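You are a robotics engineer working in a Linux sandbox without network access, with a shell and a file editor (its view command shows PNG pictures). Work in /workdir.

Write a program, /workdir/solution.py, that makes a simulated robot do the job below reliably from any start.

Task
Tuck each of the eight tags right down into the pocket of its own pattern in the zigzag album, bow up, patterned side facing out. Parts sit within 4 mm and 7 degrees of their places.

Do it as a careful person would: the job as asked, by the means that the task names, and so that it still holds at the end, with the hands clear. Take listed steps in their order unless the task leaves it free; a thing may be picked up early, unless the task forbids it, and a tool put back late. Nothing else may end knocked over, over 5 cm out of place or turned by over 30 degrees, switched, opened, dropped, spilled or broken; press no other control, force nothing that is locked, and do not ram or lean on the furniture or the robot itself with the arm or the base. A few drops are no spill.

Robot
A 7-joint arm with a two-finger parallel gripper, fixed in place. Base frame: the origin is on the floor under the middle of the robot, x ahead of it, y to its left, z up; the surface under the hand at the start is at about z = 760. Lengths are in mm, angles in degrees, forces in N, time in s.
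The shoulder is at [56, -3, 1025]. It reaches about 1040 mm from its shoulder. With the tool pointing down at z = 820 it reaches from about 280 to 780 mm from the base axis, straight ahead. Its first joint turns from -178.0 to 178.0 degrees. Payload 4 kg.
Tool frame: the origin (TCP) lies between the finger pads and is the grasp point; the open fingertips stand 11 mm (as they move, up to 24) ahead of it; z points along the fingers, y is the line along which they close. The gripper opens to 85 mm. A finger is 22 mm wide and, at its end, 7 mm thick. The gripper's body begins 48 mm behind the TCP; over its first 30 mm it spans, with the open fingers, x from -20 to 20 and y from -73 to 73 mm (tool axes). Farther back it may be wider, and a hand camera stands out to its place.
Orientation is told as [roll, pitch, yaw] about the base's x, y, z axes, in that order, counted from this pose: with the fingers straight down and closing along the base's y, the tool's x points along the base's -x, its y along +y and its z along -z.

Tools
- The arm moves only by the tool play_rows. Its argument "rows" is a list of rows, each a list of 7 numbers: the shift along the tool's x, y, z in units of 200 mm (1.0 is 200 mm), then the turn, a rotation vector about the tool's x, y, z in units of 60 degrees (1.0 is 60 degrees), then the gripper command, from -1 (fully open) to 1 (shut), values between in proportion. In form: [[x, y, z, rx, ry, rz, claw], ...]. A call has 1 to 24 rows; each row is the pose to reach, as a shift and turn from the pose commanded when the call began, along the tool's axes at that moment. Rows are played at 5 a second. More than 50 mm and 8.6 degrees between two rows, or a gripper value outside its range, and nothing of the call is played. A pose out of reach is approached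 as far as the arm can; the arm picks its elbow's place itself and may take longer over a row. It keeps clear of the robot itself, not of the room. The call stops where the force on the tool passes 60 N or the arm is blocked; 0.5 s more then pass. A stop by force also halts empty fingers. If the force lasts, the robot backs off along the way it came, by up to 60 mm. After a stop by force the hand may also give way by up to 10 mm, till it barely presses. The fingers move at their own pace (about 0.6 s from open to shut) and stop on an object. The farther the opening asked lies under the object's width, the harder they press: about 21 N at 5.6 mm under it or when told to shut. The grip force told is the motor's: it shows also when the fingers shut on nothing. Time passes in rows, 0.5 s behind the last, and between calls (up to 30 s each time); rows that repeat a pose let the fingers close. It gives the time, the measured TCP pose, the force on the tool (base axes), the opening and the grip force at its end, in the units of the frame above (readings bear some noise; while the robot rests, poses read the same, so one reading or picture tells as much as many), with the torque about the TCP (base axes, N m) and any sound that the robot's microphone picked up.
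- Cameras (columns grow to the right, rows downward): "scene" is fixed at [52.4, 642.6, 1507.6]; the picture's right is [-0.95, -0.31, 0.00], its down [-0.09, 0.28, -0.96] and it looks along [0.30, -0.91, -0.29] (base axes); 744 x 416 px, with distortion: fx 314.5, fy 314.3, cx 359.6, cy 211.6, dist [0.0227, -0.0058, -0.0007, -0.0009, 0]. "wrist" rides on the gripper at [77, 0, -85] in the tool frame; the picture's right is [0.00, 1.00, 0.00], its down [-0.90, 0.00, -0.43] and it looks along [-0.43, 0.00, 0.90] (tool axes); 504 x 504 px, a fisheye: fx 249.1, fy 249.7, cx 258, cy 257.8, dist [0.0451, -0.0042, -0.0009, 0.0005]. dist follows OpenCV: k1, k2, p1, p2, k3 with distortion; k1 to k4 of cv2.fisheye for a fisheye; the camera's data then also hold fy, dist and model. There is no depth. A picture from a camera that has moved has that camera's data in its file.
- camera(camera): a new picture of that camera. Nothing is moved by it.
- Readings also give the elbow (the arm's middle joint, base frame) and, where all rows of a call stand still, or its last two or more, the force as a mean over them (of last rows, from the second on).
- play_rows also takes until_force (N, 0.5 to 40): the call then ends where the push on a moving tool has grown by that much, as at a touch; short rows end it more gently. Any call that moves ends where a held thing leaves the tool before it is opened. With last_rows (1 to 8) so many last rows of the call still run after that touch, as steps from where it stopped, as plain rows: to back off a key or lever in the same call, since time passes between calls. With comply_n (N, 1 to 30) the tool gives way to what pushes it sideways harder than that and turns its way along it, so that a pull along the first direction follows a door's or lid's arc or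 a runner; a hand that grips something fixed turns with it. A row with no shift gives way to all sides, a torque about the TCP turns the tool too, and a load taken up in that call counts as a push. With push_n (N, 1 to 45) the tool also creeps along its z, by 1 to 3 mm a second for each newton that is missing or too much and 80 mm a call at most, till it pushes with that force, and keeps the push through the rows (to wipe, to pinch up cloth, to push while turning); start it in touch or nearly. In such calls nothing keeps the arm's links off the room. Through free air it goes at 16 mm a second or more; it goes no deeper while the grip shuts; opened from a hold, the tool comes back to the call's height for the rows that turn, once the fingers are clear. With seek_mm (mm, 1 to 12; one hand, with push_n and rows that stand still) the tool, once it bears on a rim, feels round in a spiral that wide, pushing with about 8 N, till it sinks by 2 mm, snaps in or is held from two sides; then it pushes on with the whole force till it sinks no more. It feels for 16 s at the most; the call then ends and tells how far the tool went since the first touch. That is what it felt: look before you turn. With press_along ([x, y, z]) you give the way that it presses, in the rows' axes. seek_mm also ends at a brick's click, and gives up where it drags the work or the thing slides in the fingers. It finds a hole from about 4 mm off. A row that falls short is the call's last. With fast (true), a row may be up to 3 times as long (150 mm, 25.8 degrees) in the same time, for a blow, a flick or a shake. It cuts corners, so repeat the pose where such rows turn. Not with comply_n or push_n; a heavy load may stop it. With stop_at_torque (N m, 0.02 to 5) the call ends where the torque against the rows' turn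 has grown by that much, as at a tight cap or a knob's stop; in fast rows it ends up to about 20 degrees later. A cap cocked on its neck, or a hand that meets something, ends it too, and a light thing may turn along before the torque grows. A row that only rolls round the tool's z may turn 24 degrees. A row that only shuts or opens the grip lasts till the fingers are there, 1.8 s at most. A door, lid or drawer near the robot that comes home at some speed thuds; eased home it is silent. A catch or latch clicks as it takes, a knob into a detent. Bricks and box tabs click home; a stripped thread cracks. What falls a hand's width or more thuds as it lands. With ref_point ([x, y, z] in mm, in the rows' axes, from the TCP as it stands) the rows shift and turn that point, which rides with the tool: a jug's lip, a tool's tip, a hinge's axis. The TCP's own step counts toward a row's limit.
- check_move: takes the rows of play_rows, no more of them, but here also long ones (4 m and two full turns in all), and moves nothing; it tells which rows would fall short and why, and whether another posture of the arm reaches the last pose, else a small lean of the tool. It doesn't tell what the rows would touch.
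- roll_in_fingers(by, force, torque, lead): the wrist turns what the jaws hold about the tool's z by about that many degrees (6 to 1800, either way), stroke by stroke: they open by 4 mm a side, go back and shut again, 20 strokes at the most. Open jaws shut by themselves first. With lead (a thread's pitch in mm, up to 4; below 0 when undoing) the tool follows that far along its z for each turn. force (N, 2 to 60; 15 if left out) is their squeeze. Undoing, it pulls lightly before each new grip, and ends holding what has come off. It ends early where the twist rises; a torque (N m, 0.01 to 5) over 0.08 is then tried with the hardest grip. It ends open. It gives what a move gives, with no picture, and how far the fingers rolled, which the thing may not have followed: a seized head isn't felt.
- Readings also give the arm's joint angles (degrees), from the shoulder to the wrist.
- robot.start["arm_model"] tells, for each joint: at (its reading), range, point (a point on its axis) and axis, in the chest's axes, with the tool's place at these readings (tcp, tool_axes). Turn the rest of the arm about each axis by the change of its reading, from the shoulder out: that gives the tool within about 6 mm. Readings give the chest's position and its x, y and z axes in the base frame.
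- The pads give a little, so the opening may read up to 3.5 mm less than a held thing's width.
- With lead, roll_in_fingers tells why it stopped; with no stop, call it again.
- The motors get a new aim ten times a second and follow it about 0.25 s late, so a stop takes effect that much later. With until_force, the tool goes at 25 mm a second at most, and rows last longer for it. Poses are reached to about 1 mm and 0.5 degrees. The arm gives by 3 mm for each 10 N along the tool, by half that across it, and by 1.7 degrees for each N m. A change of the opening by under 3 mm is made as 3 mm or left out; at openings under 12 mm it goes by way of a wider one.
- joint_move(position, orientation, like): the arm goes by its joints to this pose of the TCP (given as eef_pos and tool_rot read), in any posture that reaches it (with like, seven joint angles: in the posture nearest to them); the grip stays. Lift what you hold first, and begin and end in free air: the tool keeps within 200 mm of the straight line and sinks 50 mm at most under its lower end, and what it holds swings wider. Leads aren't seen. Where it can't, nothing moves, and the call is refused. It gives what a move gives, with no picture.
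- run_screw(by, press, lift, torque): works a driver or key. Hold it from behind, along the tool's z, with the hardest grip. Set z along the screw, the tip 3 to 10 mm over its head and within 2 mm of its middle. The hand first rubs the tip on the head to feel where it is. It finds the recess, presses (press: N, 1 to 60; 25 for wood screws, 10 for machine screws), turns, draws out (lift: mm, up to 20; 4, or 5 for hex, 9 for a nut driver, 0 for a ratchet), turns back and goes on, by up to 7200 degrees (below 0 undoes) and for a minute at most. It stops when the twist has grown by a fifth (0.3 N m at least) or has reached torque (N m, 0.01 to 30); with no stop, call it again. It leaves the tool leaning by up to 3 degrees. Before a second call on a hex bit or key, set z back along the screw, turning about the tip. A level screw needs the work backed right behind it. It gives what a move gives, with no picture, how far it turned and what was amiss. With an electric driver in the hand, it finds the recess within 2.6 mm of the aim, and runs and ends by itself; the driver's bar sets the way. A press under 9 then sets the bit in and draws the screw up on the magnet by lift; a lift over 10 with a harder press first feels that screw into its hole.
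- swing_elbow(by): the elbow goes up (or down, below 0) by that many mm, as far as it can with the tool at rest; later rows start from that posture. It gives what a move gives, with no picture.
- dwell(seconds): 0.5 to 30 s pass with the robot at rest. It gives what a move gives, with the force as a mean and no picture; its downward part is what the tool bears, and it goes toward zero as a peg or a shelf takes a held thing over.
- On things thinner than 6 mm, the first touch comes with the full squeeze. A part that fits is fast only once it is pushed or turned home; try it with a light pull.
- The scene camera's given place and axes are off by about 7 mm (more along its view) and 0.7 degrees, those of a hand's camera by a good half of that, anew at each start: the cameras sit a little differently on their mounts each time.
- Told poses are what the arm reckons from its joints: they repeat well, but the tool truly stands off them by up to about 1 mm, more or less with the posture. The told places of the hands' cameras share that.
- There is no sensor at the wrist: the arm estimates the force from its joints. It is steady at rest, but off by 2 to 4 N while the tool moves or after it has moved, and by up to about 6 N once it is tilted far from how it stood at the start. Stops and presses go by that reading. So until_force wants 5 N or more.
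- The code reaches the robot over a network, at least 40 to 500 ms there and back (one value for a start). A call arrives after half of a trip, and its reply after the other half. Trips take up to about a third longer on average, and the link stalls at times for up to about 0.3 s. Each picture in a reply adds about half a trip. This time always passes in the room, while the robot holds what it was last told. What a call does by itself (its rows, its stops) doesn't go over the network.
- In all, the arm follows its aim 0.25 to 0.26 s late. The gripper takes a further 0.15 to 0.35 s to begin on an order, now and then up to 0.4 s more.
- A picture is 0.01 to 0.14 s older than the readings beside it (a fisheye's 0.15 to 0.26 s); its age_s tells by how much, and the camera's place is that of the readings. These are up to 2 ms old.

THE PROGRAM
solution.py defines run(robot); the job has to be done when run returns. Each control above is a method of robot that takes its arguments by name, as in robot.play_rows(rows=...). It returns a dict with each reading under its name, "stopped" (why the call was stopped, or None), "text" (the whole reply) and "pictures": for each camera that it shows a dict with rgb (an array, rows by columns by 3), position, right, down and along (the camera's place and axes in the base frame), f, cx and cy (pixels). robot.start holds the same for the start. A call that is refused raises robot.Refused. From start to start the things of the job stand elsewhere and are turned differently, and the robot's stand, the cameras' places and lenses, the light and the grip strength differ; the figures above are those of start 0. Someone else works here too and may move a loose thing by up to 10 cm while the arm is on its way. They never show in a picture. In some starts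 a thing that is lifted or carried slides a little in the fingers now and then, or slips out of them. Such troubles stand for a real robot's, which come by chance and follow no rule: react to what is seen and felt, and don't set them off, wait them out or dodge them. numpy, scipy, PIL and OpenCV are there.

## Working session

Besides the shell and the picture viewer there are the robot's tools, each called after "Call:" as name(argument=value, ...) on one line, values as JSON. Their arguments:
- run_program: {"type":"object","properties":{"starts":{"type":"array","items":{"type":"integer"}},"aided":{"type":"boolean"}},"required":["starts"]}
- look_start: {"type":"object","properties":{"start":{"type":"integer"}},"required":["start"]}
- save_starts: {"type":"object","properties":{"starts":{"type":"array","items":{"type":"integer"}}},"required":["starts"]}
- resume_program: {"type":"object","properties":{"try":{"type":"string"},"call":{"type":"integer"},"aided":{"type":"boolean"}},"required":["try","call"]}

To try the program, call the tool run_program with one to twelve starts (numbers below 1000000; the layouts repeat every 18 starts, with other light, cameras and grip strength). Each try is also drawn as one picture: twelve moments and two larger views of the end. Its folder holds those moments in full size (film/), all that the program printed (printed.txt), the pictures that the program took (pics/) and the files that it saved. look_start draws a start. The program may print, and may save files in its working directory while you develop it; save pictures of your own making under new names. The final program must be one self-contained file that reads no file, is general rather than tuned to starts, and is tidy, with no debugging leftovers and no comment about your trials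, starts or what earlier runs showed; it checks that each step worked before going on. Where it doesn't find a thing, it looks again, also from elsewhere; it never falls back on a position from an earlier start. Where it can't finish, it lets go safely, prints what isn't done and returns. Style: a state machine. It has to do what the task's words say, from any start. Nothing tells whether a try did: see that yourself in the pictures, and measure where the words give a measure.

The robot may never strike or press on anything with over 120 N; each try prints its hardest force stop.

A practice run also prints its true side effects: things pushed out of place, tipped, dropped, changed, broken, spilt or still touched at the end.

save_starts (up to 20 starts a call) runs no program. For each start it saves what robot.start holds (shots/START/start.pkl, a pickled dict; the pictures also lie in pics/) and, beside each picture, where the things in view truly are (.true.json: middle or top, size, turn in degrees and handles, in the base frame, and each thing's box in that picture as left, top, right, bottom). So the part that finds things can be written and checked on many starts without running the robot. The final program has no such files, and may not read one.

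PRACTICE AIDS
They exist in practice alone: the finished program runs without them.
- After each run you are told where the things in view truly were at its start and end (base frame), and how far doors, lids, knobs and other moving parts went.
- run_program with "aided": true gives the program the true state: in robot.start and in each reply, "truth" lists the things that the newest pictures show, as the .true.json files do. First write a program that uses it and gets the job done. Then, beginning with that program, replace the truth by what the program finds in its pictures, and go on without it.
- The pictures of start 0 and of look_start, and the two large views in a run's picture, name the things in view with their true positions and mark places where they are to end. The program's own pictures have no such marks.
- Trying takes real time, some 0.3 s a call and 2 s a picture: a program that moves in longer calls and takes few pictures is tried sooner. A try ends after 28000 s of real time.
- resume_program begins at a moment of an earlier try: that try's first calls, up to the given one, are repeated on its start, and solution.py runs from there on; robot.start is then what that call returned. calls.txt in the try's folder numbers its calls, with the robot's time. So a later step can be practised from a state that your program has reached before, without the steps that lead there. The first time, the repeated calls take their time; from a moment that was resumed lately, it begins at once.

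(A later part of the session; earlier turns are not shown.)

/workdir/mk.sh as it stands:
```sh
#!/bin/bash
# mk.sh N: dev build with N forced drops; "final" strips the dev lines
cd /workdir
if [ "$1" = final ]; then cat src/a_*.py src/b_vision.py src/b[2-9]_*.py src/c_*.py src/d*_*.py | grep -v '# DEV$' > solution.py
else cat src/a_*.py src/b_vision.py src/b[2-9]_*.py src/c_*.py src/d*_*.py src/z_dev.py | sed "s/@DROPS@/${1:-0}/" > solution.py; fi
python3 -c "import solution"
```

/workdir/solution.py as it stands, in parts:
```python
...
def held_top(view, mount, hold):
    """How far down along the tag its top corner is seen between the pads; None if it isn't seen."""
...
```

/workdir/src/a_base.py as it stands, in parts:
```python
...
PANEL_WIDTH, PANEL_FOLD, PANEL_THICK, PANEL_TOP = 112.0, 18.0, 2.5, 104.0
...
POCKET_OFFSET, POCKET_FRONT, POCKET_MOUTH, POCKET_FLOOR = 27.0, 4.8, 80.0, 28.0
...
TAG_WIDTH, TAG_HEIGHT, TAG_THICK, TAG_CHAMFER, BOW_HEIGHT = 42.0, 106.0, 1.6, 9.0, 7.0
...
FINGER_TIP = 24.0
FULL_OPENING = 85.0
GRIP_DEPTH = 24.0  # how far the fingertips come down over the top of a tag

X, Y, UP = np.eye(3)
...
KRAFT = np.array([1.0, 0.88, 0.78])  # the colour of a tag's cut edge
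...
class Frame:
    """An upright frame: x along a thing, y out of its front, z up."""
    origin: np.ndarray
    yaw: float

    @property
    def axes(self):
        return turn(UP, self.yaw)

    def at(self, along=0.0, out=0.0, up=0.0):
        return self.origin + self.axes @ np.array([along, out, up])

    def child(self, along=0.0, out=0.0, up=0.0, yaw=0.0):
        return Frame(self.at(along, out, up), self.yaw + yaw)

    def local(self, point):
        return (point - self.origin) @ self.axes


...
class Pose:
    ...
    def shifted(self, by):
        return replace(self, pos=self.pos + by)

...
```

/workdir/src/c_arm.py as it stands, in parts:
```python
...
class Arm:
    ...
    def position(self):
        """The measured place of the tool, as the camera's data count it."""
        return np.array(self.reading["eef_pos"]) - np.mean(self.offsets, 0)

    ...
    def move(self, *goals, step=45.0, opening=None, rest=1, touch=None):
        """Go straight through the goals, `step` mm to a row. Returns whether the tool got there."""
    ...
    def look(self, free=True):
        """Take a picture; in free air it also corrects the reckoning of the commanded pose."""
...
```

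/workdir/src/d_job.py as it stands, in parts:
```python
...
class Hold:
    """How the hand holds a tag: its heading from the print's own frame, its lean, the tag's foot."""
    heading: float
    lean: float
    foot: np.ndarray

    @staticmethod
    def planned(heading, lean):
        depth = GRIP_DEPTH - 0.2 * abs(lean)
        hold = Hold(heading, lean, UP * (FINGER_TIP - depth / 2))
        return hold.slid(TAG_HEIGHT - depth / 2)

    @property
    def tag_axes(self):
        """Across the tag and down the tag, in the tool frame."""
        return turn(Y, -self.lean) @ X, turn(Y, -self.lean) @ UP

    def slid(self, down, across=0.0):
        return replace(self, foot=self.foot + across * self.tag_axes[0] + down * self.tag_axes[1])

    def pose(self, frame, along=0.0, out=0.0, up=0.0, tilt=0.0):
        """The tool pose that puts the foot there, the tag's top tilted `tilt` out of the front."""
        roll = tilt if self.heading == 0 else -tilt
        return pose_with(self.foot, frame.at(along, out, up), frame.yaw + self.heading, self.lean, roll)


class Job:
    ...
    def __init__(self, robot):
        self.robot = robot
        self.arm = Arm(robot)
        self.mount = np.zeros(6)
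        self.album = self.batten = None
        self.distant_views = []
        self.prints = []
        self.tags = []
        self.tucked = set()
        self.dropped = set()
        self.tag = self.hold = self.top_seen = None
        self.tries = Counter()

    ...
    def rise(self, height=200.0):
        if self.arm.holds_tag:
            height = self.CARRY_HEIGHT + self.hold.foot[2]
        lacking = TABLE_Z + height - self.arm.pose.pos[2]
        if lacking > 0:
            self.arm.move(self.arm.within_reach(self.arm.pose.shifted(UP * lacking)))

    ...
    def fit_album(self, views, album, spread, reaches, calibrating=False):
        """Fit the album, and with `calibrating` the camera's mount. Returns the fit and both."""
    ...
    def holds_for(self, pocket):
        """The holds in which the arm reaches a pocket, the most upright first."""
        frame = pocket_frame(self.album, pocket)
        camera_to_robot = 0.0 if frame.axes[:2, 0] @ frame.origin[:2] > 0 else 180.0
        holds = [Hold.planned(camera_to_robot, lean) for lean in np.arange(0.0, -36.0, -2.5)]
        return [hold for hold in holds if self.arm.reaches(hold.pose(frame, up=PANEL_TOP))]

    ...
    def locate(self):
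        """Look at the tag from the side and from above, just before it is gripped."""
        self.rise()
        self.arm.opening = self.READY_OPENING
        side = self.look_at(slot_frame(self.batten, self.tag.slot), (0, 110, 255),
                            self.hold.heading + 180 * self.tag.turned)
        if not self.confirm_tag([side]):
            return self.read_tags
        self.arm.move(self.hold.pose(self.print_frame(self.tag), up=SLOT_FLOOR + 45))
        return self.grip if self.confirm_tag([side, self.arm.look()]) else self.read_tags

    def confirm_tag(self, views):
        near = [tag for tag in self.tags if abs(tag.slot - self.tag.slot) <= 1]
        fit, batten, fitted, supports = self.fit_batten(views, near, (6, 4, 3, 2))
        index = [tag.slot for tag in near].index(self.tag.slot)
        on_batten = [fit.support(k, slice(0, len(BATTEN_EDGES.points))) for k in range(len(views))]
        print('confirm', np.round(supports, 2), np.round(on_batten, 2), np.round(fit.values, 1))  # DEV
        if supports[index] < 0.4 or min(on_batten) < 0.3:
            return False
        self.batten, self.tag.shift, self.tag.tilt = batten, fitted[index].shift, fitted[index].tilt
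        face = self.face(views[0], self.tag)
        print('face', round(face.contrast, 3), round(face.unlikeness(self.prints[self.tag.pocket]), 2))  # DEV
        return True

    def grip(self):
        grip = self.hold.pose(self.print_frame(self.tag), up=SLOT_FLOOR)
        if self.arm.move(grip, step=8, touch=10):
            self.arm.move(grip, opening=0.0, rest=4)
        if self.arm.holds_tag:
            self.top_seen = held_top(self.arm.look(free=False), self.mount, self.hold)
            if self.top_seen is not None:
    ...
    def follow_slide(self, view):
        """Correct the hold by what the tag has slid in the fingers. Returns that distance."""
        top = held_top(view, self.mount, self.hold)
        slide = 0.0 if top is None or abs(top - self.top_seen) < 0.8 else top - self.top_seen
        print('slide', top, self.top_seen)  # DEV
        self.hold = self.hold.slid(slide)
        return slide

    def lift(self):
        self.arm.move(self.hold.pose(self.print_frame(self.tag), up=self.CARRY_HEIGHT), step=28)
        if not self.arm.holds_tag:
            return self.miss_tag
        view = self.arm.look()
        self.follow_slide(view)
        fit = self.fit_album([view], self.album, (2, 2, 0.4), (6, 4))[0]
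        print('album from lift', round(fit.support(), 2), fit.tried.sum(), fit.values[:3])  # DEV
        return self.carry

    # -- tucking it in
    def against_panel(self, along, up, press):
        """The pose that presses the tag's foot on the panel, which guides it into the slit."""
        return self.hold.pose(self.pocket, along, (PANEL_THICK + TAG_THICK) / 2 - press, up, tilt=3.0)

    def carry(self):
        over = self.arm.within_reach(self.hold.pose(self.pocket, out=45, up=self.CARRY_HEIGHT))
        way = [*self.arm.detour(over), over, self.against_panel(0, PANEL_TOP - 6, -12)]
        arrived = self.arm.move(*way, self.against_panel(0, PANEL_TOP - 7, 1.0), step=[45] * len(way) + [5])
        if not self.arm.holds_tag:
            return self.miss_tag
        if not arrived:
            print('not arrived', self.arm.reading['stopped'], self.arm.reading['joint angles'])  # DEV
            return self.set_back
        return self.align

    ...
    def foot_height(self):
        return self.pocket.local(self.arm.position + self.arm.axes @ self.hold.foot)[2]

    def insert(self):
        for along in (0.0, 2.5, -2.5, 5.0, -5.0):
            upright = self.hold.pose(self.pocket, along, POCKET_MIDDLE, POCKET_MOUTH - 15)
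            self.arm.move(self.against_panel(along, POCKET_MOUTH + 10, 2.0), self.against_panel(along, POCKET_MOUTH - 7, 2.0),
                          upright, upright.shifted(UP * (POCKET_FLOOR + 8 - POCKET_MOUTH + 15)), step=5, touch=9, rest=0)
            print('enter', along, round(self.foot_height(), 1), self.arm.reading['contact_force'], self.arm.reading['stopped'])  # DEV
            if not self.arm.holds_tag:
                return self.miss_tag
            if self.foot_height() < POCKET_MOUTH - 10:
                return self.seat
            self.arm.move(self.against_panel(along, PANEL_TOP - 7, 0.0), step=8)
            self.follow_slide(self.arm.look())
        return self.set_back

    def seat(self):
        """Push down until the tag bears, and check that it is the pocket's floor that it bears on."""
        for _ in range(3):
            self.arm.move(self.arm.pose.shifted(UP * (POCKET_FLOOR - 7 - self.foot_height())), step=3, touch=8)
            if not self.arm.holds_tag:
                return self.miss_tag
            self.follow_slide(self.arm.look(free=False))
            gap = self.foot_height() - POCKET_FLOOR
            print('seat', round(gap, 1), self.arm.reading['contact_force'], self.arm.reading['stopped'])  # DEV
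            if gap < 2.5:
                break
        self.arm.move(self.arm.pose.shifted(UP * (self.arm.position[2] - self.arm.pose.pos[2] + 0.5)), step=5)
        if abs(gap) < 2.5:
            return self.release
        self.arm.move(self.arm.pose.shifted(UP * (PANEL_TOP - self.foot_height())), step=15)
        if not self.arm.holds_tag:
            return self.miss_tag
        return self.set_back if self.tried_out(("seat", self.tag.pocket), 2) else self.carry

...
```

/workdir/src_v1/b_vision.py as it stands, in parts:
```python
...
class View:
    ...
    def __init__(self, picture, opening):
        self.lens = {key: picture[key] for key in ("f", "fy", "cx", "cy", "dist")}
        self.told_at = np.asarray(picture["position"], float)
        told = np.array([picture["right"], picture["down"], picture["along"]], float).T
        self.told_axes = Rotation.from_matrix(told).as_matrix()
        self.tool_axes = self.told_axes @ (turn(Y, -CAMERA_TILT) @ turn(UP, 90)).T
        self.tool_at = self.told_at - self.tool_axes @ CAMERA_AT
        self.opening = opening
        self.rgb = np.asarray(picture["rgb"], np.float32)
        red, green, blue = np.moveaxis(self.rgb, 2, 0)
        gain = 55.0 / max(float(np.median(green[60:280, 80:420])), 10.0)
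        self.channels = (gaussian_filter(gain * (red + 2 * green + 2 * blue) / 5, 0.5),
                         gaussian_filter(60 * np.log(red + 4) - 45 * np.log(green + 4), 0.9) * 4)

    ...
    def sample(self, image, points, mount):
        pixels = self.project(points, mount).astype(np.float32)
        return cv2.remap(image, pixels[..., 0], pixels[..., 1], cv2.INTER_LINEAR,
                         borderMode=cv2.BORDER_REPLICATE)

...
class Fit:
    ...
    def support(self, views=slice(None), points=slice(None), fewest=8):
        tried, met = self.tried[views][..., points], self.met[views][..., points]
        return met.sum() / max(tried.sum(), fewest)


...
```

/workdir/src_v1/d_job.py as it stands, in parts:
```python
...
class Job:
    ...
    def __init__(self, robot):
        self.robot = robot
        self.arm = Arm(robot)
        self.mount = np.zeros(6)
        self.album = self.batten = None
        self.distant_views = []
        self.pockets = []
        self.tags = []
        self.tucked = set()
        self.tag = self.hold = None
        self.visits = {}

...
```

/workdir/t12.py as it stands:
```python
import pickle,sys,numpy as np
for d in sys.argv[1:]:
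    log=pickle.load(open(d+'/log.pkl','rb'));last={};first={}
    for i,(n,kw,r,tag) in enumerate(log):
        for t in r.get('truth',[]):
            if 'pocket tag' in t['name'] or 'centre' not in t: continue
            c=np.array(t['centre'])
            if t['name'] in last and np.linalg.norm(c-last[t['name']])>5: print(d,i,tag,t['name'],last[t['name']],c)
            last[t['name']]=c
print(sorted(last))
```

```bash
cd /workdir && cat > src/b3_held.py <<'E'


def slide_in_fingers(view, mount, hold):
    """How far a held tag has slid down from `hold`; None if that isn't seen.

    The tag's pale edge ends where its outline passes into the shade between the pads.
    """
    depths, sideways = np.arange(40.0, -14.0, -0.25), np.arange(-2.5, 2.51, 0.25)
    line = PAD_SHADE * X + depths[:, None] * UP
    points = view.tool_at + (line + sideways[:, None, None] * Y) @ view.tool_axes.T
    colour = gaussian_filter1d(view.sample(view.rgb, points, mount), 1.5, axis=0)
    pale = np.log((colour / KRAFT).min(2) / view.ground + 0.05)
    ridge = pale[4:-4] - 0.5 * (pale[:-8] + pale[8:])
    edge = ridge[:, (depths > 8) & (depths < 28)].mean(1).argmax()
    step = -gaussian_filter1d(pale[edge + 4] + ridge[edge], 3.5, order=1, mode="nearest")
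    across, up = (line - hold.foot) @ hold.tag_axes[0], (hold.foot - line) @ hold.tag_axes[1]
    slides = TAG_HEIGHT - up + np.minimum(0.0, TAG_WIDTH / 2 - TAG_CHAMFER - across)
    step[(slides < -5) | (depths > FINGER_TIP - 1)] = 0.0
    return float(slides[step.argmax()]) if step.max() > 0.03 else None
E
python3 - <<'E'
import re
def sub(f,a,b,n=1):
    s=open(f).read(); assert s.count(a)>=1,(f,a); open(f,'w').write(s.replace(a,b) if n==0 else s.replace(a,b,n))
sub('src/a_base.py',"FULL_OPENING = 85.0\n","PAD_SHADE = 9.6  # how far from their middle the slit between the pads lies in shade\nFULL_OPENING = 85.0\n")
sub('src/b_vision.py',"""        gain = 55.0 / max(float(np.median(green[60:280, 80:420])), 10.0)
        self.channels = (gaussian_filter(gain * (red""","""        self.ground = max(float(np.median(green[60:280, 80:420])), 10.0)
        self.channels = (gaussian_filter(55.0 / self.ground * (red""")
f='src/d_job.py'
sub(f,"self.tag = self.hold = self.top_seen = None","self.tag = self.hold = None")
sub(f,"""        if self.arm.holds_tag:
            self.top_seen = held_top(self.arm.look(free=False), self.mount, self.hold)
            if self.top_seen is not None:
                return self.lift
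""","""        if self.arm.holds_tag:
            return self.lift
""")
sub(f,'''        """Correct the hold by what the tag has slid in the fingers. Returns that distance."""
        top = held_top(view, self.mount, self.hold)
        slide = 0.0 if top is None or abs(top - self.top_seen) < 0.8 else top - self.top_seen
        print('slide', top, self.top_seen)  # DEV
        self.hold = self.hold.slid(slide)
        return slide
''','''        """Correct the hold by what the tag has slid in the fingers."""
        slide = slide_in_fingers(view, self.mount, replace(self.hold, slide=0.0))
        print('slide', slide)  # DEV
        if slide is not None:
            self.hold = replace(self.hold, slide=slide if abs(slide) > 2.5 else 0.0)
''')
sub(f,'''    """How the hand holds a tag: its heading from the print's own frame, its lean, the tag's foot."""
    heading: float
    lean: float
    foot: np.ndarray

    @staticmethod
    def planned(heading, lean):
        depth = GRIP_DEPTH - 0.2 * abs(lean)
        hold = Hold(heading, lean, UP * (FINGER_TIP - depth / 2))
        return hold.slid(TAG_HEIGHT - depth / 2)
''','''    """How the hand holds a tag: its heading from the print's own frame, its lean, the tag's slide."""
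    heading: float
    lean: float
    slide: float = 0.0
''')
sub(f,'''    def slid(self, down, across=0.0):
        return replace(self, foot=self.foot + across * self.tag_axes[0] + down * self.tag_axes[1])
''','''    @property
    def foot(self):
        half_depth = (GRIP_DEPTH - 0.2 * abs(self.lean)) / 2
        return UP * (FINGER_TIP - half_depth) + (TAG_HEIGHT - half_depth + self.slide) * self.tag_axes[1]
''')
sub(f,"Hold.planned(camera_to_robot, lean)","Hold(camera_to_robot, lean)")
sub(f,'''        fit = self.fit_album([view], self.album, (2, 2, 0.4), (6, 4))[0]
        print('album from lift', round(fit.support(), 2), fit.tried.sum(), fit.values[:3])  # DEV
        return self.carry
''','''        fit = self.fit_album([view], self.album, (2, 2, 0.4), (6, 4))[0]
        print('album from lift', round(fit.support(), 2), fit.tried.sum(), fit.values[:3])  # DEV
        return self.survey if fit.tried.sum() > 12 and fit.support() < 0.3 else self.carry
''')
sub(f,'''        face = self.face(views[0], self.tag)
        print('face', round(face.contrast, 3), round(face.unlikeness(self.prints[self.tag.pocket]), 2))  # DEV
        return True
''','''        return True

    def shows_expected_face(self, view):
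        face = self.face(view, self.tag)
        unlikeness = [face.unlikeness(other) for other in self.prints]
        print('face', round(face.contrast, 3), np.round(unlikeness, 2))  # DEV
        return min(unlikeness) > 0.5 if self.tag.turned else np.argmin(unlikeness) == self.tag.pocket
''')
sub(f,'''        if not self.confirm_tag([side]):
            return self.read_tags
''','''        read_twice = self.tries[self.tag.pocket] > 1
        if not (self.confirm_tag([side]) and (read_twice or self.shows_expected_face(side))):
            return self.read_tags
''')
sub(f,'''        for _ in range(3):
            self.arm.move(self.arm.pose.shifted(UP * (POCKET_FLOOR - 7 - self.foot_height())), step=3, touch=8)
            if not self.arm.holds_tag:
                return self.miss_tag
            self.follow_slide(self.arm.look(free=False))
            gap = self.foot_height() - POCKET_FLOOR
            print('seat', round(gap, 1), self.arm.reading['contact_force'], self.arm.reading['stopped'])  # DEV
            if gap < 2.5:
                break
        self.arm.move(self.arm.pose.shifted(UP * (self.arm.position[2] - self.arm.pose.pos[2] + 0.5)), step=5)
        if abs(gap) < 2.5:
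            return self.release
''','''        for force in (7, 12):
            self.arm.move(self.arm.pose.shifted(UP * (POCKET_FLOOR - 12 - self.foot_height())), step=3, touch=force)
            if not self.arm.holds_tag:
                return self.miss_tag
            if abs(self.foot_height() - POCKET_FLOOR) > 2.5:
                self.follow_slide(self.arm.look(free=False))
            gap = self.foot_height() - POCKET_FLOOR
            print('seat', round(gap, 1), self.arm.reading['contact_force'], (self.arm.reading['stopped'] or '')[:16])  # DEV
            if gap < 4:
                break
        self.arm.move(self.arm.pose.shifted(UP * (self.arm.position[2] - self.arm.pose.pos[2] + 0.5)), step=5)
        if abs(gap) < 6.5:
            return self.release
''')
sub(f,"self.arm.reading['contact_force'], self.arm.reading['stopped'])  # DEV","self.arm.reading['contact_force'], (self.arm.reading['stopped'] or '')[:16])  # DEV")
sub(f,"self.against_panel(0, PANEL_TOP - 6, -12)]","self.against_panel(0, PANEL_TOP - 7, -12)]")
sub(f,"self.arm.move(*way, self.against_panel(0, PANEL_TOP - 7, 1.0)","self.arm.move(*way, self.against_panel(0, PANEL_TOP - 8, 1.0)")
E
grep -n "PANEL_TOP - " src/d_job.py; ./mk.sh 0
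```

```text
315:        way = [*self.arm.detour(over), over, self.against_panel(0, PANEL_TOP - 7, -12)]
316:        arrived = self.arm.move(*way, self.against_panel(0, PANEL_TOP - 8, 1.0), step=[45] * len(way) + [5])
348:            self.arm.move(self.against_panel(along, PANEL_TOP - 7, 0.0), step=8)
367:        self.arm.move(self.arm.pose.shifted(UP * (PANEL_TOP - self.foot_height())), step=15)
```

Call:
run_program(starts=[4,1,102,104,106,107], aided=true)

```text
start 4: the program ran to its end; ended at 286 s after 183 calls; force stops 0; side effects: none; picture: runs/011_start4/film.png
truly, at the start (base frame, mm): teal pocket tag middle [661.0, -75.0, 822.0], turned -137.0 degrees; pink pocket tag middle [582.0, -142.0, 822.0], turned -137.0 degrees; yellow pocket tag middle [734.0, 0.0, 822.0], turned -137.0 degrees; black pocket tag middle [506.0, -213.0, 822.0], turned 43.0 degrees; purple pocket tag middle [699.0, -39.0, 822.0], turned -137.0 degrees; green pocket tag middle [468.0, -249.0, 822.0], turned -137.0 degrees; red pocket tag middle [548.0, -181.0, 822.0], turned -137.0 degrees; blue pocket tag middle [624.0, -110.0, 822.0], turned 43.0 degrees
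truly, at the end (base frame, mm): teal pocket tag middle [844.0, -85.0, 844.0], turned -152.0 degrees; pink pocket tag middle [796.0, -109.0, 844.0], turned -153.0 degrees; yellow pocket tag middle [755.0, -150.0, 844.0], turned -117.0 degrees; black pocket tag middle [732.0, -198.0, 844.0], turned -117.0 degrees; purple pocket tag middle [695.0, -236.0, 844.0], turned -153.0 degrees; green pocket tag middle [646.0, -261.0, 844.0], turned -153.0 degrees; red pocket tag middle [606.0, -301.0, 844.0], turned -117.0 degrees; blue pocket tag middle [582.0, -350.0, 844.0], turned -117.0 degrees; album cover middle [566.0, -568.0, 822.0], turned to 139.3 degrees (shut 0.0, open 194.0); slotted batten middle [603.0, -126.0, 773.0], turned -137.0 degrees; pocket album middle [706.0, -211.0, 812.0], turned -135.0 degrees; metal table lamp middle [802.0, -470.0, 1081.0], turned -135.0 degrees; lamp button middle [756.0, -482.0, 789.0], slid to -0.0 (shut 0.0, open 4.0); dotted tag middle [525.0, -712.0, 840.0], turned -135.0 degrees; scrapbook album middle [519.0, -747.0, 822.0], turned -135.0 degrees; pink page middle [506.0, -733.0, 820.0], turned to 10.6 degrees (shut 0.0, open 186.0)
truly, parts that move: album cover turns from 0 (shut) to 194 (open) degrees: 139.3 at the start, 139.3 to 139.3 on the way, 139.3 at the end; lamp shade turns from 0 (shut) to 360 (open) degrees: 0 at the start, 0 to 0 on the way, 0 at the end; lamp button slides from 0 (shut) to 4 (open) mm: -0 at the start, -0 to -0 on the way, -0 at the end; pink page turns from 0 (shut) to 186 (open) degrees: 10.6 at the start, 10.6 to 10.6 on the way, 10.6 at the end

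start 1: the program ran to its end; ended at 306 s after 204 calls; force stops 0; side effects: none; picture: runs/011_start1/film.png
truly, at the start (base frame, mm): teal pocket tag middle [606.0, 14.0, 822.0], turned -131.0 degrees; pink pocket tag middle [534.0, -61.0, 822.0], turned -131.0 degrees; yellow pocket tag middle [671.0, 96.0, 822.0], turned -131.0 degrees; black pocket tag middle [465.0, -139.0, 822.0], turned 49.0 degrees; purple pocket tag middle [641.0, 53.0, 822.0], turned -131.0 degrees; green pocket tag middle [431.0, -178.0, 822.0], turned -131.0 degrees; red pocket tag middle [503.0, -103.0, 822.0], turned -131.0 degrees; blue pocket tag middle [572.0, -25.0, 822.0], turned 49.0 degrees; slotted batten middle [553.0, -43.0, 773.0], turned -131.0 degrees; pocket album middle [633.0, -138.0, 812.0], turned -135.0 degrees
truly, at the end (base frame, mm): teal pocket tag middle [775.0, -17.0, 844.0], turned -153.0 degrees; pink pocket tag middle [729.0, -42.0, 844.0], turned -153.0 degrees; yellow pocket tag middle [687.0, -81.0, 844.0], turned -117.0 degrees; black pocket tag middle [664.0, -129.0, 844.0], turned -117.0 degrees; purple pocket tag middle [625.0, -168.0, 844.0], turned -153.0 degrees; green pocket tag middle [578.0, -191.0, 844.0], turned -154.0 degrees; red pocket tag middle [538.0, -230.0, 844.0], turned -118.0 degrees; blue pocket tag middle [513.0, -280.0, 844.0], turned -118.0 degrees; album cover middle [495.0, -498.0, 822.0], turned to 139.3 degrees (shut 0.0, open 194.0); pocket album middle [637.0, -141.0, 812.0], turned -135.0 degrees; slotted batten middle [553.0, -43.0, 773.0], turned -131.0 degrees; metal table lamp middle [731.0, -400.0, 1081.0], turned -135.0 degrees; lamp button middle [686.0, -412.0, 789.0],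 slid to -0.0 (shut 0.0, open 4.0); scrapbook album middle [448.0, -676.0, 822.0], turned -135.0 degrees; pink page middle [435.0, -663.0, 820.0], turned to 10.6 degrees (shut 0.0, open 186.0); teal page middle [437.0, -675.0, 823.0], turned to 6.8 degrees (shut 0.0, open 182.0)
truly, parts that move: lamp shade turns from 0 (shut) to 360 (open) degrees: 0 at the start, 0 to 0 on the way, 0 at the end; lamp button slides from 0 (shut) to 4 (open) mm: -0 at the start, -0 to -0 on the way, -0 at the end; album cover turns from 0 (shut) to 194 (open) degrees: 139.3 at the start, 139.3 to 139.3 on the way, 139.3 at the end; pink page turns from 0 (shut) to 186 (open) degrees: 10.6 at the start, 10.6 to 10.6 on the way, 10.6 at the end; teal page turns from 0 (shut) to 182 (open) degrees: 6.8 at the start, 6.8 to 6.8 on the way, 6.8 at the end

start 102: the program ran to its end; ended at 334 s after 200 calls; force stops 0; side effects: none; picture: runs/011_start102/film.png
truly, at the start (base frame, mm): teal pocket tag middle [556.0, 42.0, 822.0], turned -128.0 degrees; pink pocket tag middle [487.0, -36.0, 822.0], turned -128.0 degrees; yellow pocket tag middle [616.0, 127.0, 822.0], turned -128.0 degrees; black pocket tag middle [423.0, -118.0, 822.0], turned 52.0 degrees; purple pocket tag middle [588.0, 83.0, 822.0], turned -128.0 degrees; green pocket tag middle [391.0, -158.0, 822.0], turned -128.0 degrees; red pocket tag middle [459.0, -80.0, 822.0], turned -128.0 degrees; blue pocket tag middle [524.0, 2.0, 822.0], turned 52.0 degrees; slotted batten middle [506.0, -17.0, 773.0], turned -128.0 degrees
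truly, at the end (base frame, mm): teal pocket tag middle [772.0, -16.0, 844.0], turned -153.0 degrees; pink pocket tag middle [725.0, -40.0, 844.0], turned -153.0 degrees; yellow pocket tag middle [685.0, -81.0, 844.0], turned -117.0 degrees; black pocket tag middle [660.0, -129.0, 844.0], turned -117.0 degrees; purple pocket tag middle [623.0, -165.0, 844.0], turned -153.0 degrees; green pocket tag middle [575.0, -190.0, 844.0], turned -153.0 degrees; red pocket tag middle [514.0, -201.0, 807.0], turned -119.0 degrees; blue pocket tag middle [509.0, -278.0, 844.0], turned -117.0 degrees; slotted batten middle [505.0, -17.0, 773.0], turned -128.0 degrees; pocket album middle [634.0, -140.0, 812.0], turned -135.0 degrees; metal table lamp middle [731.0, -400.0, 1081.0], turned -135.0 degrees; album cover middle [495.0, -498.0, 822.0], turned to 139.3 degrees (shut 0.0, open 194.0)
truly, parts that move: lamp shade turns from 0 (shut) to 360 (open) degrees: 0 at the start, 0 to 0 on the way, 0 at the end; lamp button slides from 0 (shut) to 4 (open) mm: -0 at the start, -0 to -0 on the way, -0 at the end; album cover turns from 0 (shut) to 194 (open) degrees: 139.3 at the start, 139.3 to 139.3 on the way, 139.3 at the end; pink page turns from 0 (shut) to 186 (open) degrees: 10.6 at the start, 10.6 to 10.6 on the way, 10.6 at the end; teal page turns from 0 (shut) to 182 (open) degrees: 6.8 at the start, 6.8 to 6.8 on the way, 6.8 at the end

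start 104: the program ran to its end; ended at 288 s after 182 calls; force stops 0; side effects: none; picture: runs/011_start104/film.png
truly, at the start (base frame, mm): teal pocket tag middle [535.0, 67.0, 822.0], turned -132.0 degrees; pink pocket tag middle [462.0, -8.0, 822.0], turned -132.0 degrees; yellow pocket tag middle [600.0, 148.0, 822.0], turned -132.0 degrees; black pocket tag middle [393.0, -86.0, 822.0], turned 48.0 degrees; purple pocket tag middle [569.0, 106.0, 822.0], turned -132.0 degrees; green pocket tag middle [359.0, -124.0, 822.0], turned -132.0 degrees; red pocket tag middle [431.0, -50.0, 822.0], turned -132.0 degrees; blue pocket tag middle [500.0, 28.0, 822.0], turned 48.0 degrees; metal table lamp middle [696.0, -364.0, 1081.0], turned -135.0 degrees; album cover middle [460.0, -462.0, 822.0], turned to 139.3 degrees (shut 0.0, open 194.0); lamp button middle [650.0, -376.0, 789.0], slid to -0.0 (shut 0.0, open 4.0); dotted tag middle [419.0, -605.0, 840.0], turned -135.0 degrees; scrapbook album middle [412.0, -641.0, 822.0], turned -135.0 degrees; pocket album middle [598.0, -102.0, 812.0], turned -135.0 degrees; lamp shade middle [696.0, -364.0, 1289.0], turned to 0.0 degrees (shut 0.0, open 360.0); pink page middle [399.0, -627.0, 820.0], turned to 10.6 degrees (shut 0.0, open 186.0)
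truly, at the end (base frame, mm): teal pocket tag middle [737.0, 21.0, 844.0], turned -153.0 degrees; pink pocket tag middle [689.0, -4.0, 844.0], turned -153.0 degrees; yellow pocket tag middle [650.0, -44.0, 844.0], turned -117.0 degrees; black pocket tag middle [625.0, -92.0, 844.0], turned -117.0 degrees; purple pocket tag middle [588.0, -130.0, 844.0], turned -153.0 degrees; green pocket tag middle [540.0, -155.0, 844.0], turned -153.0 degrees; red pocket tag middle [500.0, -194.0, 844.0], turned -117.0 degrees; blue pocket tag middle [475.0, -242.0, 844.0], turned -117.0 degrees; slotted batten middle [482.0, 10.0, 773.0], turned -131.0 degrees; pocket album middle [599.0, -104.0, 812.0], turned -135.0 degrees; album cover middle [460.0, -462.0, 822.0], turned to 139.3 degrees (shut 0.0, open 194.0); metal table lamp middle [696.0, -364.0, 1081.0], turned -135.0 degrees; lamp button middle [650.0, -376.0, 789.0], slid to -0.0 (shut 0.0, open 4.0)
truly, parts that move: album cover turns from 0 (shut) to 194 (open) degrees: 139.3 at the start, 139.3 to 139.3 on the way, 139.3 at the end; lamp button slides from 0 (shut) to 4 (open) mm: -0 at the start, -0 to -0 on the way, -0 at the end; lamp shade turns from 0 (shut) to 360 (open) degrees: 0 at the start, 0 to 0 on the way, 0 at the end; pink page turns from 0 (shut) to 186 (open) degrees: 10.6 at the start, 10.6 to 10.6 on the way, 10.6 at the end

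start 106: the program ran to its end; ended at 316 s after 213 calls; force stops 0; side effects: none; picture: runs/011_start106/film.png
truly, at the start (base frame, mm): teal pocket tag middle [525.0, -33.0, 822.0], turned -139.0 degrees; pink pocket tag middle [444.0, -98.0, 822.0], turned -139.0 degrees; yellow pocket tag middle [600.0, 39.0, 822.0], turned -139.0 degrees; black pocket tag middle [366.0, -167.0, 822.0], turned 41.0 degrees; purple pocket tag middle [565.0, 1.0, 822.0], turned -139.0 degrees; green pocket tag middle [327.0, -201.0, 822.0], turned -139.0 degrees; red pocket tag middle [408.0, -136.0, 822.0], turned -139.0 degrees; blue pocket tag middle [486.0, -68.0, 822.0], turned 41.0 degrees
truly, at the end (base frame, mm): teal pocket tag middle [739.0, -52.0, 844.0], turned -153.0 degrees; pink pocket tag middle [692.0, -75.0, 844.0], turned -153.0 degrees; yellow pocket tag middle [651.0, -115.0, 844.0], turned -117.0 degrees; black pocket tag middle [625.0, -165.0, 844.0], turned -117.0 degrees; purple pocket tag middle [589.0, -202.0, 844.0], turned -153.0 degrees; green pocket tag middle [539.0, -225.0, 844.0], turned -154.0 degrees; red pocket tag middle [500.0, -264.0, 844.0], turned -117.0 degrees; blue pocket tag middle [475.0, -314.0, 844.0], turned -118.0 degrees; album cover middle [460.0, -533.0, 822.0], turned to 139.3 degrees (shut 0.0, open 194.0); slotted batten middle [465.0, -83.0, 773.0], turned -139.0 degrees; pocket album middle [600.0, -175.0, 812.0], turned -135.0 degrees; metal table lamp middle [696.0, -435.0, 1081.0], turned -135.0 degrees; lamp button middle [650.0, -447.0, 789.0], slid to -0.0 (shut 0.0, open 4.0); scrapbook album middle [412.0, -712.0, 822.0], turned -135.0 degrees; pink page middle [399.0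, -698.0, 820.0], turned to 10.6 degrees (shut 0.0, open 186.0); teal page middle [402.0, -710.0, 823.0], turned to 6.8 degrees (shut 0.0, open 182.0)
truly, parts that move: lamp shade turns from 0 (shut) to 360 (open) degrees: 0 at the start, 0 to 0 on the way, 0 at the end; lamp button slides from 0 (shut) to 4 (open) mm: -0 at the start, -0 to -0 on the way, -0 at the end; album cover turns from 0 (shut) to 194 (open) degrees: 139.3 at the start, 139.3 to 139.3 on the way, 139.3 at the end; pink page turns from 0 (shut) to 186 (open) degrees: 10.6 at the start, 10.6 to 10.6 on the way, 10.6 at the end; gold dotted page turns from 0 (shut) to 178 (open) degrees: 3.2 at the start, 3.2 to 3.2 on the way, 3.2 at the end; teal page turns from 0 (shut) to 182 (open) degrees: 6.8 at the start, 6.8 to 6.8 on the way, 6.8 at the end

start 107: the program ran to its end; ended at 341 s after 182 calls; force stops 0; side effects: none; picture: runs/011_start107/film.png
truly, at the start (base frame, mm): teal pocket tag middle [611.0, -52.0, 822.0], turned -133.0 degrees; pink pocket tag middle [536.0, -124.0, 822.0], turned -133.0 degrees; yellow pocket tag middle [679.0, 27.0, 822.0], turned -133.0 degrees; black pocket tag middle [464.0, -200.0, 822.0], turned 47.0 degrees; purple pocket tag middle [647.0, -14.0, 822.0], turned -133.0 degrees; green pocket tag middle [429.0, -237.0, 822.0], turned -133.0 degrees; red pocket tag middle [504.0, -165.0, 822.0], turned -133.0 degrees; blue pocket tag middle [575.0, -90.0, 822.0], turned 47.0 degrees; slotted batten middle [556.0, -107.0, 773.0], turned -133.0 degrees; pocket album middle [668.0, -173.0, 812.0], turned -135.0 degrees; metal table lamp middle [767.0, -435.0, 1081.0], turned -135.0 degrees; album cover middle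 [531.0, -533.0, 822.0], turned to 139.3 degrees (shut 0.0, open 194.0); lamp shade middle [767.0, -435.0, 1289.0], turned to 0.0 degrees (shut 0.0, open 360.0)
truly, at the end (base frame, mm): teal pocket tag middle [807.0, -51.0, 844.0], turned -153.0 degrees; pink pocket tag middle [760.0, -76.0, 844.0], turned -153.0 degrees; yellow pocket tag middle [721.0, -115.0, 844.0], turned -117.0 degrees; black pocket tag middle [696.0, -163.0, 844.0], turned -117.0 degrees; purple pocket tag middle [659.0, -201.0, 844.0], turned -153.0 degrees; green pocket tag middle [610.0, -225.0, 844.0], turned -153.0 degrees; red pocket tag middle [570.0, -265.0, 844.0], turned -117.0 degrees; blue pocket tag middle [546.0, -313.0, 844.0], turned -117.0 degrees; album cover middle [531.0, -533.0, 822.0], turned to 139.3 degrees (shut 0.0, open 194.0); slotted batten middle [556.0, -107.0, 773.0], turned -134.0 degrees; pocket album middle [670.0, -175.0, 812.0], turned -135.0 degrees; metal table lamp middle [767.0, -435.0, 1081.0], turned -135.0 degrees; lamp button middle [721.0, -447.0, 789.0], slid to -0.0 (shut 0.0, open 4.0); dotted tag middle [490.0, -676.0, 840.0], turned -135.0 degrees; scrapbook album middle [483.0, -712.0, 822.0], turned -135.0 degrees; pink page middle [470.0, -698.0, 820.0], turned to 10.6 degrees (shut 0.0, open 186.0)
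truly, parts that move: album cover turns from 0 (shut) to 194 (open) degrees: 139.3 at the start, 139.3 to 139.3 on the way, 139.3 at the end; lamp shade turns from 0 (shut) to 360 (open) degrees: 0 at the start, 0 to 0 on the way, 0 at the end; lamp button slides from 0 (shut) to 4 (open) mm: -0 at the start, -0 to -0 on the way, -0 at the end; pink page turns from 0 (shut) to 186 (open) degrees: 10.6 at the start, 10.6 to 10.6 on the way, 10.6 at the end
```

```bash
cd /workdir && for d in runs/011_*; do echo $d; grep -E "^(slide|seat|LOST|read |not arr|enter [^0])" $d/dev.txt | awk '{ if($1=="slide") printf "%.0f ", $2; else if ($1=="seat") printf "[%s] ", $2; else printf "<%s %s> ",$1,$2}'; echo; done; grep -h "^face" runs/011_*/dev.txt | awk '{m=9; for(i=3;i<=NF;i++){x=$i; gsub(/[\[\]]/,"",x); if(x!="" && x+0<m) m=x+0}; printf "%s/%s ", $2, m}'; python3 t12.py runs/011_start102 runs/011_start1 runs/011_start106 2>&1 | tail
```

```text
runs/011_start1
<read [0.81> 4 0 4 [-0.8] 0 0 [0.7] <LOST None> <read [0.7> 1 1 [0.5] 0 0 [-0.1] 6 10 [0.6] -0 -0 [-0.3] 0 0 [0.4] -0 -0 [0.3] 
runs/011_start102
<read [0.88> -3 -3 0 [-0.4] 0 0 [-0.6] 1 1 [0.2] 0 -2 [0.3] 1 0 [-0.1] 0 1 [0.9] -0 <LOST thud> <read [0.> -0 -1 [-0.2] 
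runs/011_start104
<read [0.83> 0 0 [0.4] 1 1 [-0.2] 4 4 [0.1] 1 0 [0.2] 4 4 [-1.3] 1 4 [-0.5] 0 0 [-0.2] 1 1 [0.2] 
runs/011_start106
<read [0.83> -1 -1 [-0.5] 0 0 4 [-0.3] 0 -5 -5 [5.4] 0 [0.4] -1 5 [0.8] -1 -1 [0.0] 1 7 7 <enter 2.5> 7 <enter -2.5> [-0.6] <LOST None> <read [0.02> 0 0 [-0.5] 1 12 [-1.4] 
runs/011_start107
<read [0.91> 0 1 [0.1] 5 5 [1.1] 2 2 [0.6] -1 2 [1.5] 2 2 [0.8] 2 2 [0.2] 1 1 [0.0] 1 -2 [0.1] 
runs/011_start4
<read [1.> 3 3 [-2.4] 1 1 [-0.3] 1 1 [-0.6] 2 1 [0.3] 1 1 [0.8] 1 1 [-0.2] 0 0 [0.3] 0 -5 0 [0.5] 
0.161/0.15 0.119/0.09 0.081/0.24 0.028/0.77 0.086/0.42 0.118/0.1 0.146/0.09 0.02/0.96 0.163/0.13 0.123/0.08 0.08/0.13 0.029/0.9 0.084/0.37 0.122/0.07 0.15/0.08 0.021/1.04 0.173/0.13 0.117/0.1 0.099/0.17 0.02/0.96 0.101/0.21 0.134/0.06 0.156/0.11 0.019/0.99 0.173/0.15 0.122/0.12 0.099/0.1 0.019/0.98 0.107/0.21 0.142/0.06 0.166/0.08 0.017/0.99 0.162/0.16 0.116/0.1 0.083/0.17 0.02/0.94 0.09/0.31 0.124/0.08 0.15/0.08 0.016/1.01 0.167/0.16 0.122/0.12 0.086/0.17 0.021/0.94 0.094/0.32 0.129/0.07 0.156/0.09 0.017/0.97 ['album cover', 'dotted tag', 'gold dotted page', 'lamp button', 'lamp shade', 'metal table lamp', 'metal table lamp cord', 'metal table lamp plug', 'pink page', 'pocket album', 'scrapbook album', 'slotted batten', 'teal page']
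```

```bash
cd /workdir && sed -i 's/slide=slide if abs(slide) > 2.5 else 0.0/slide=slide if slide > 2.5 else 0.0/' src/d_job.py && ./mk.sh 4
```

```text
(no output)
```

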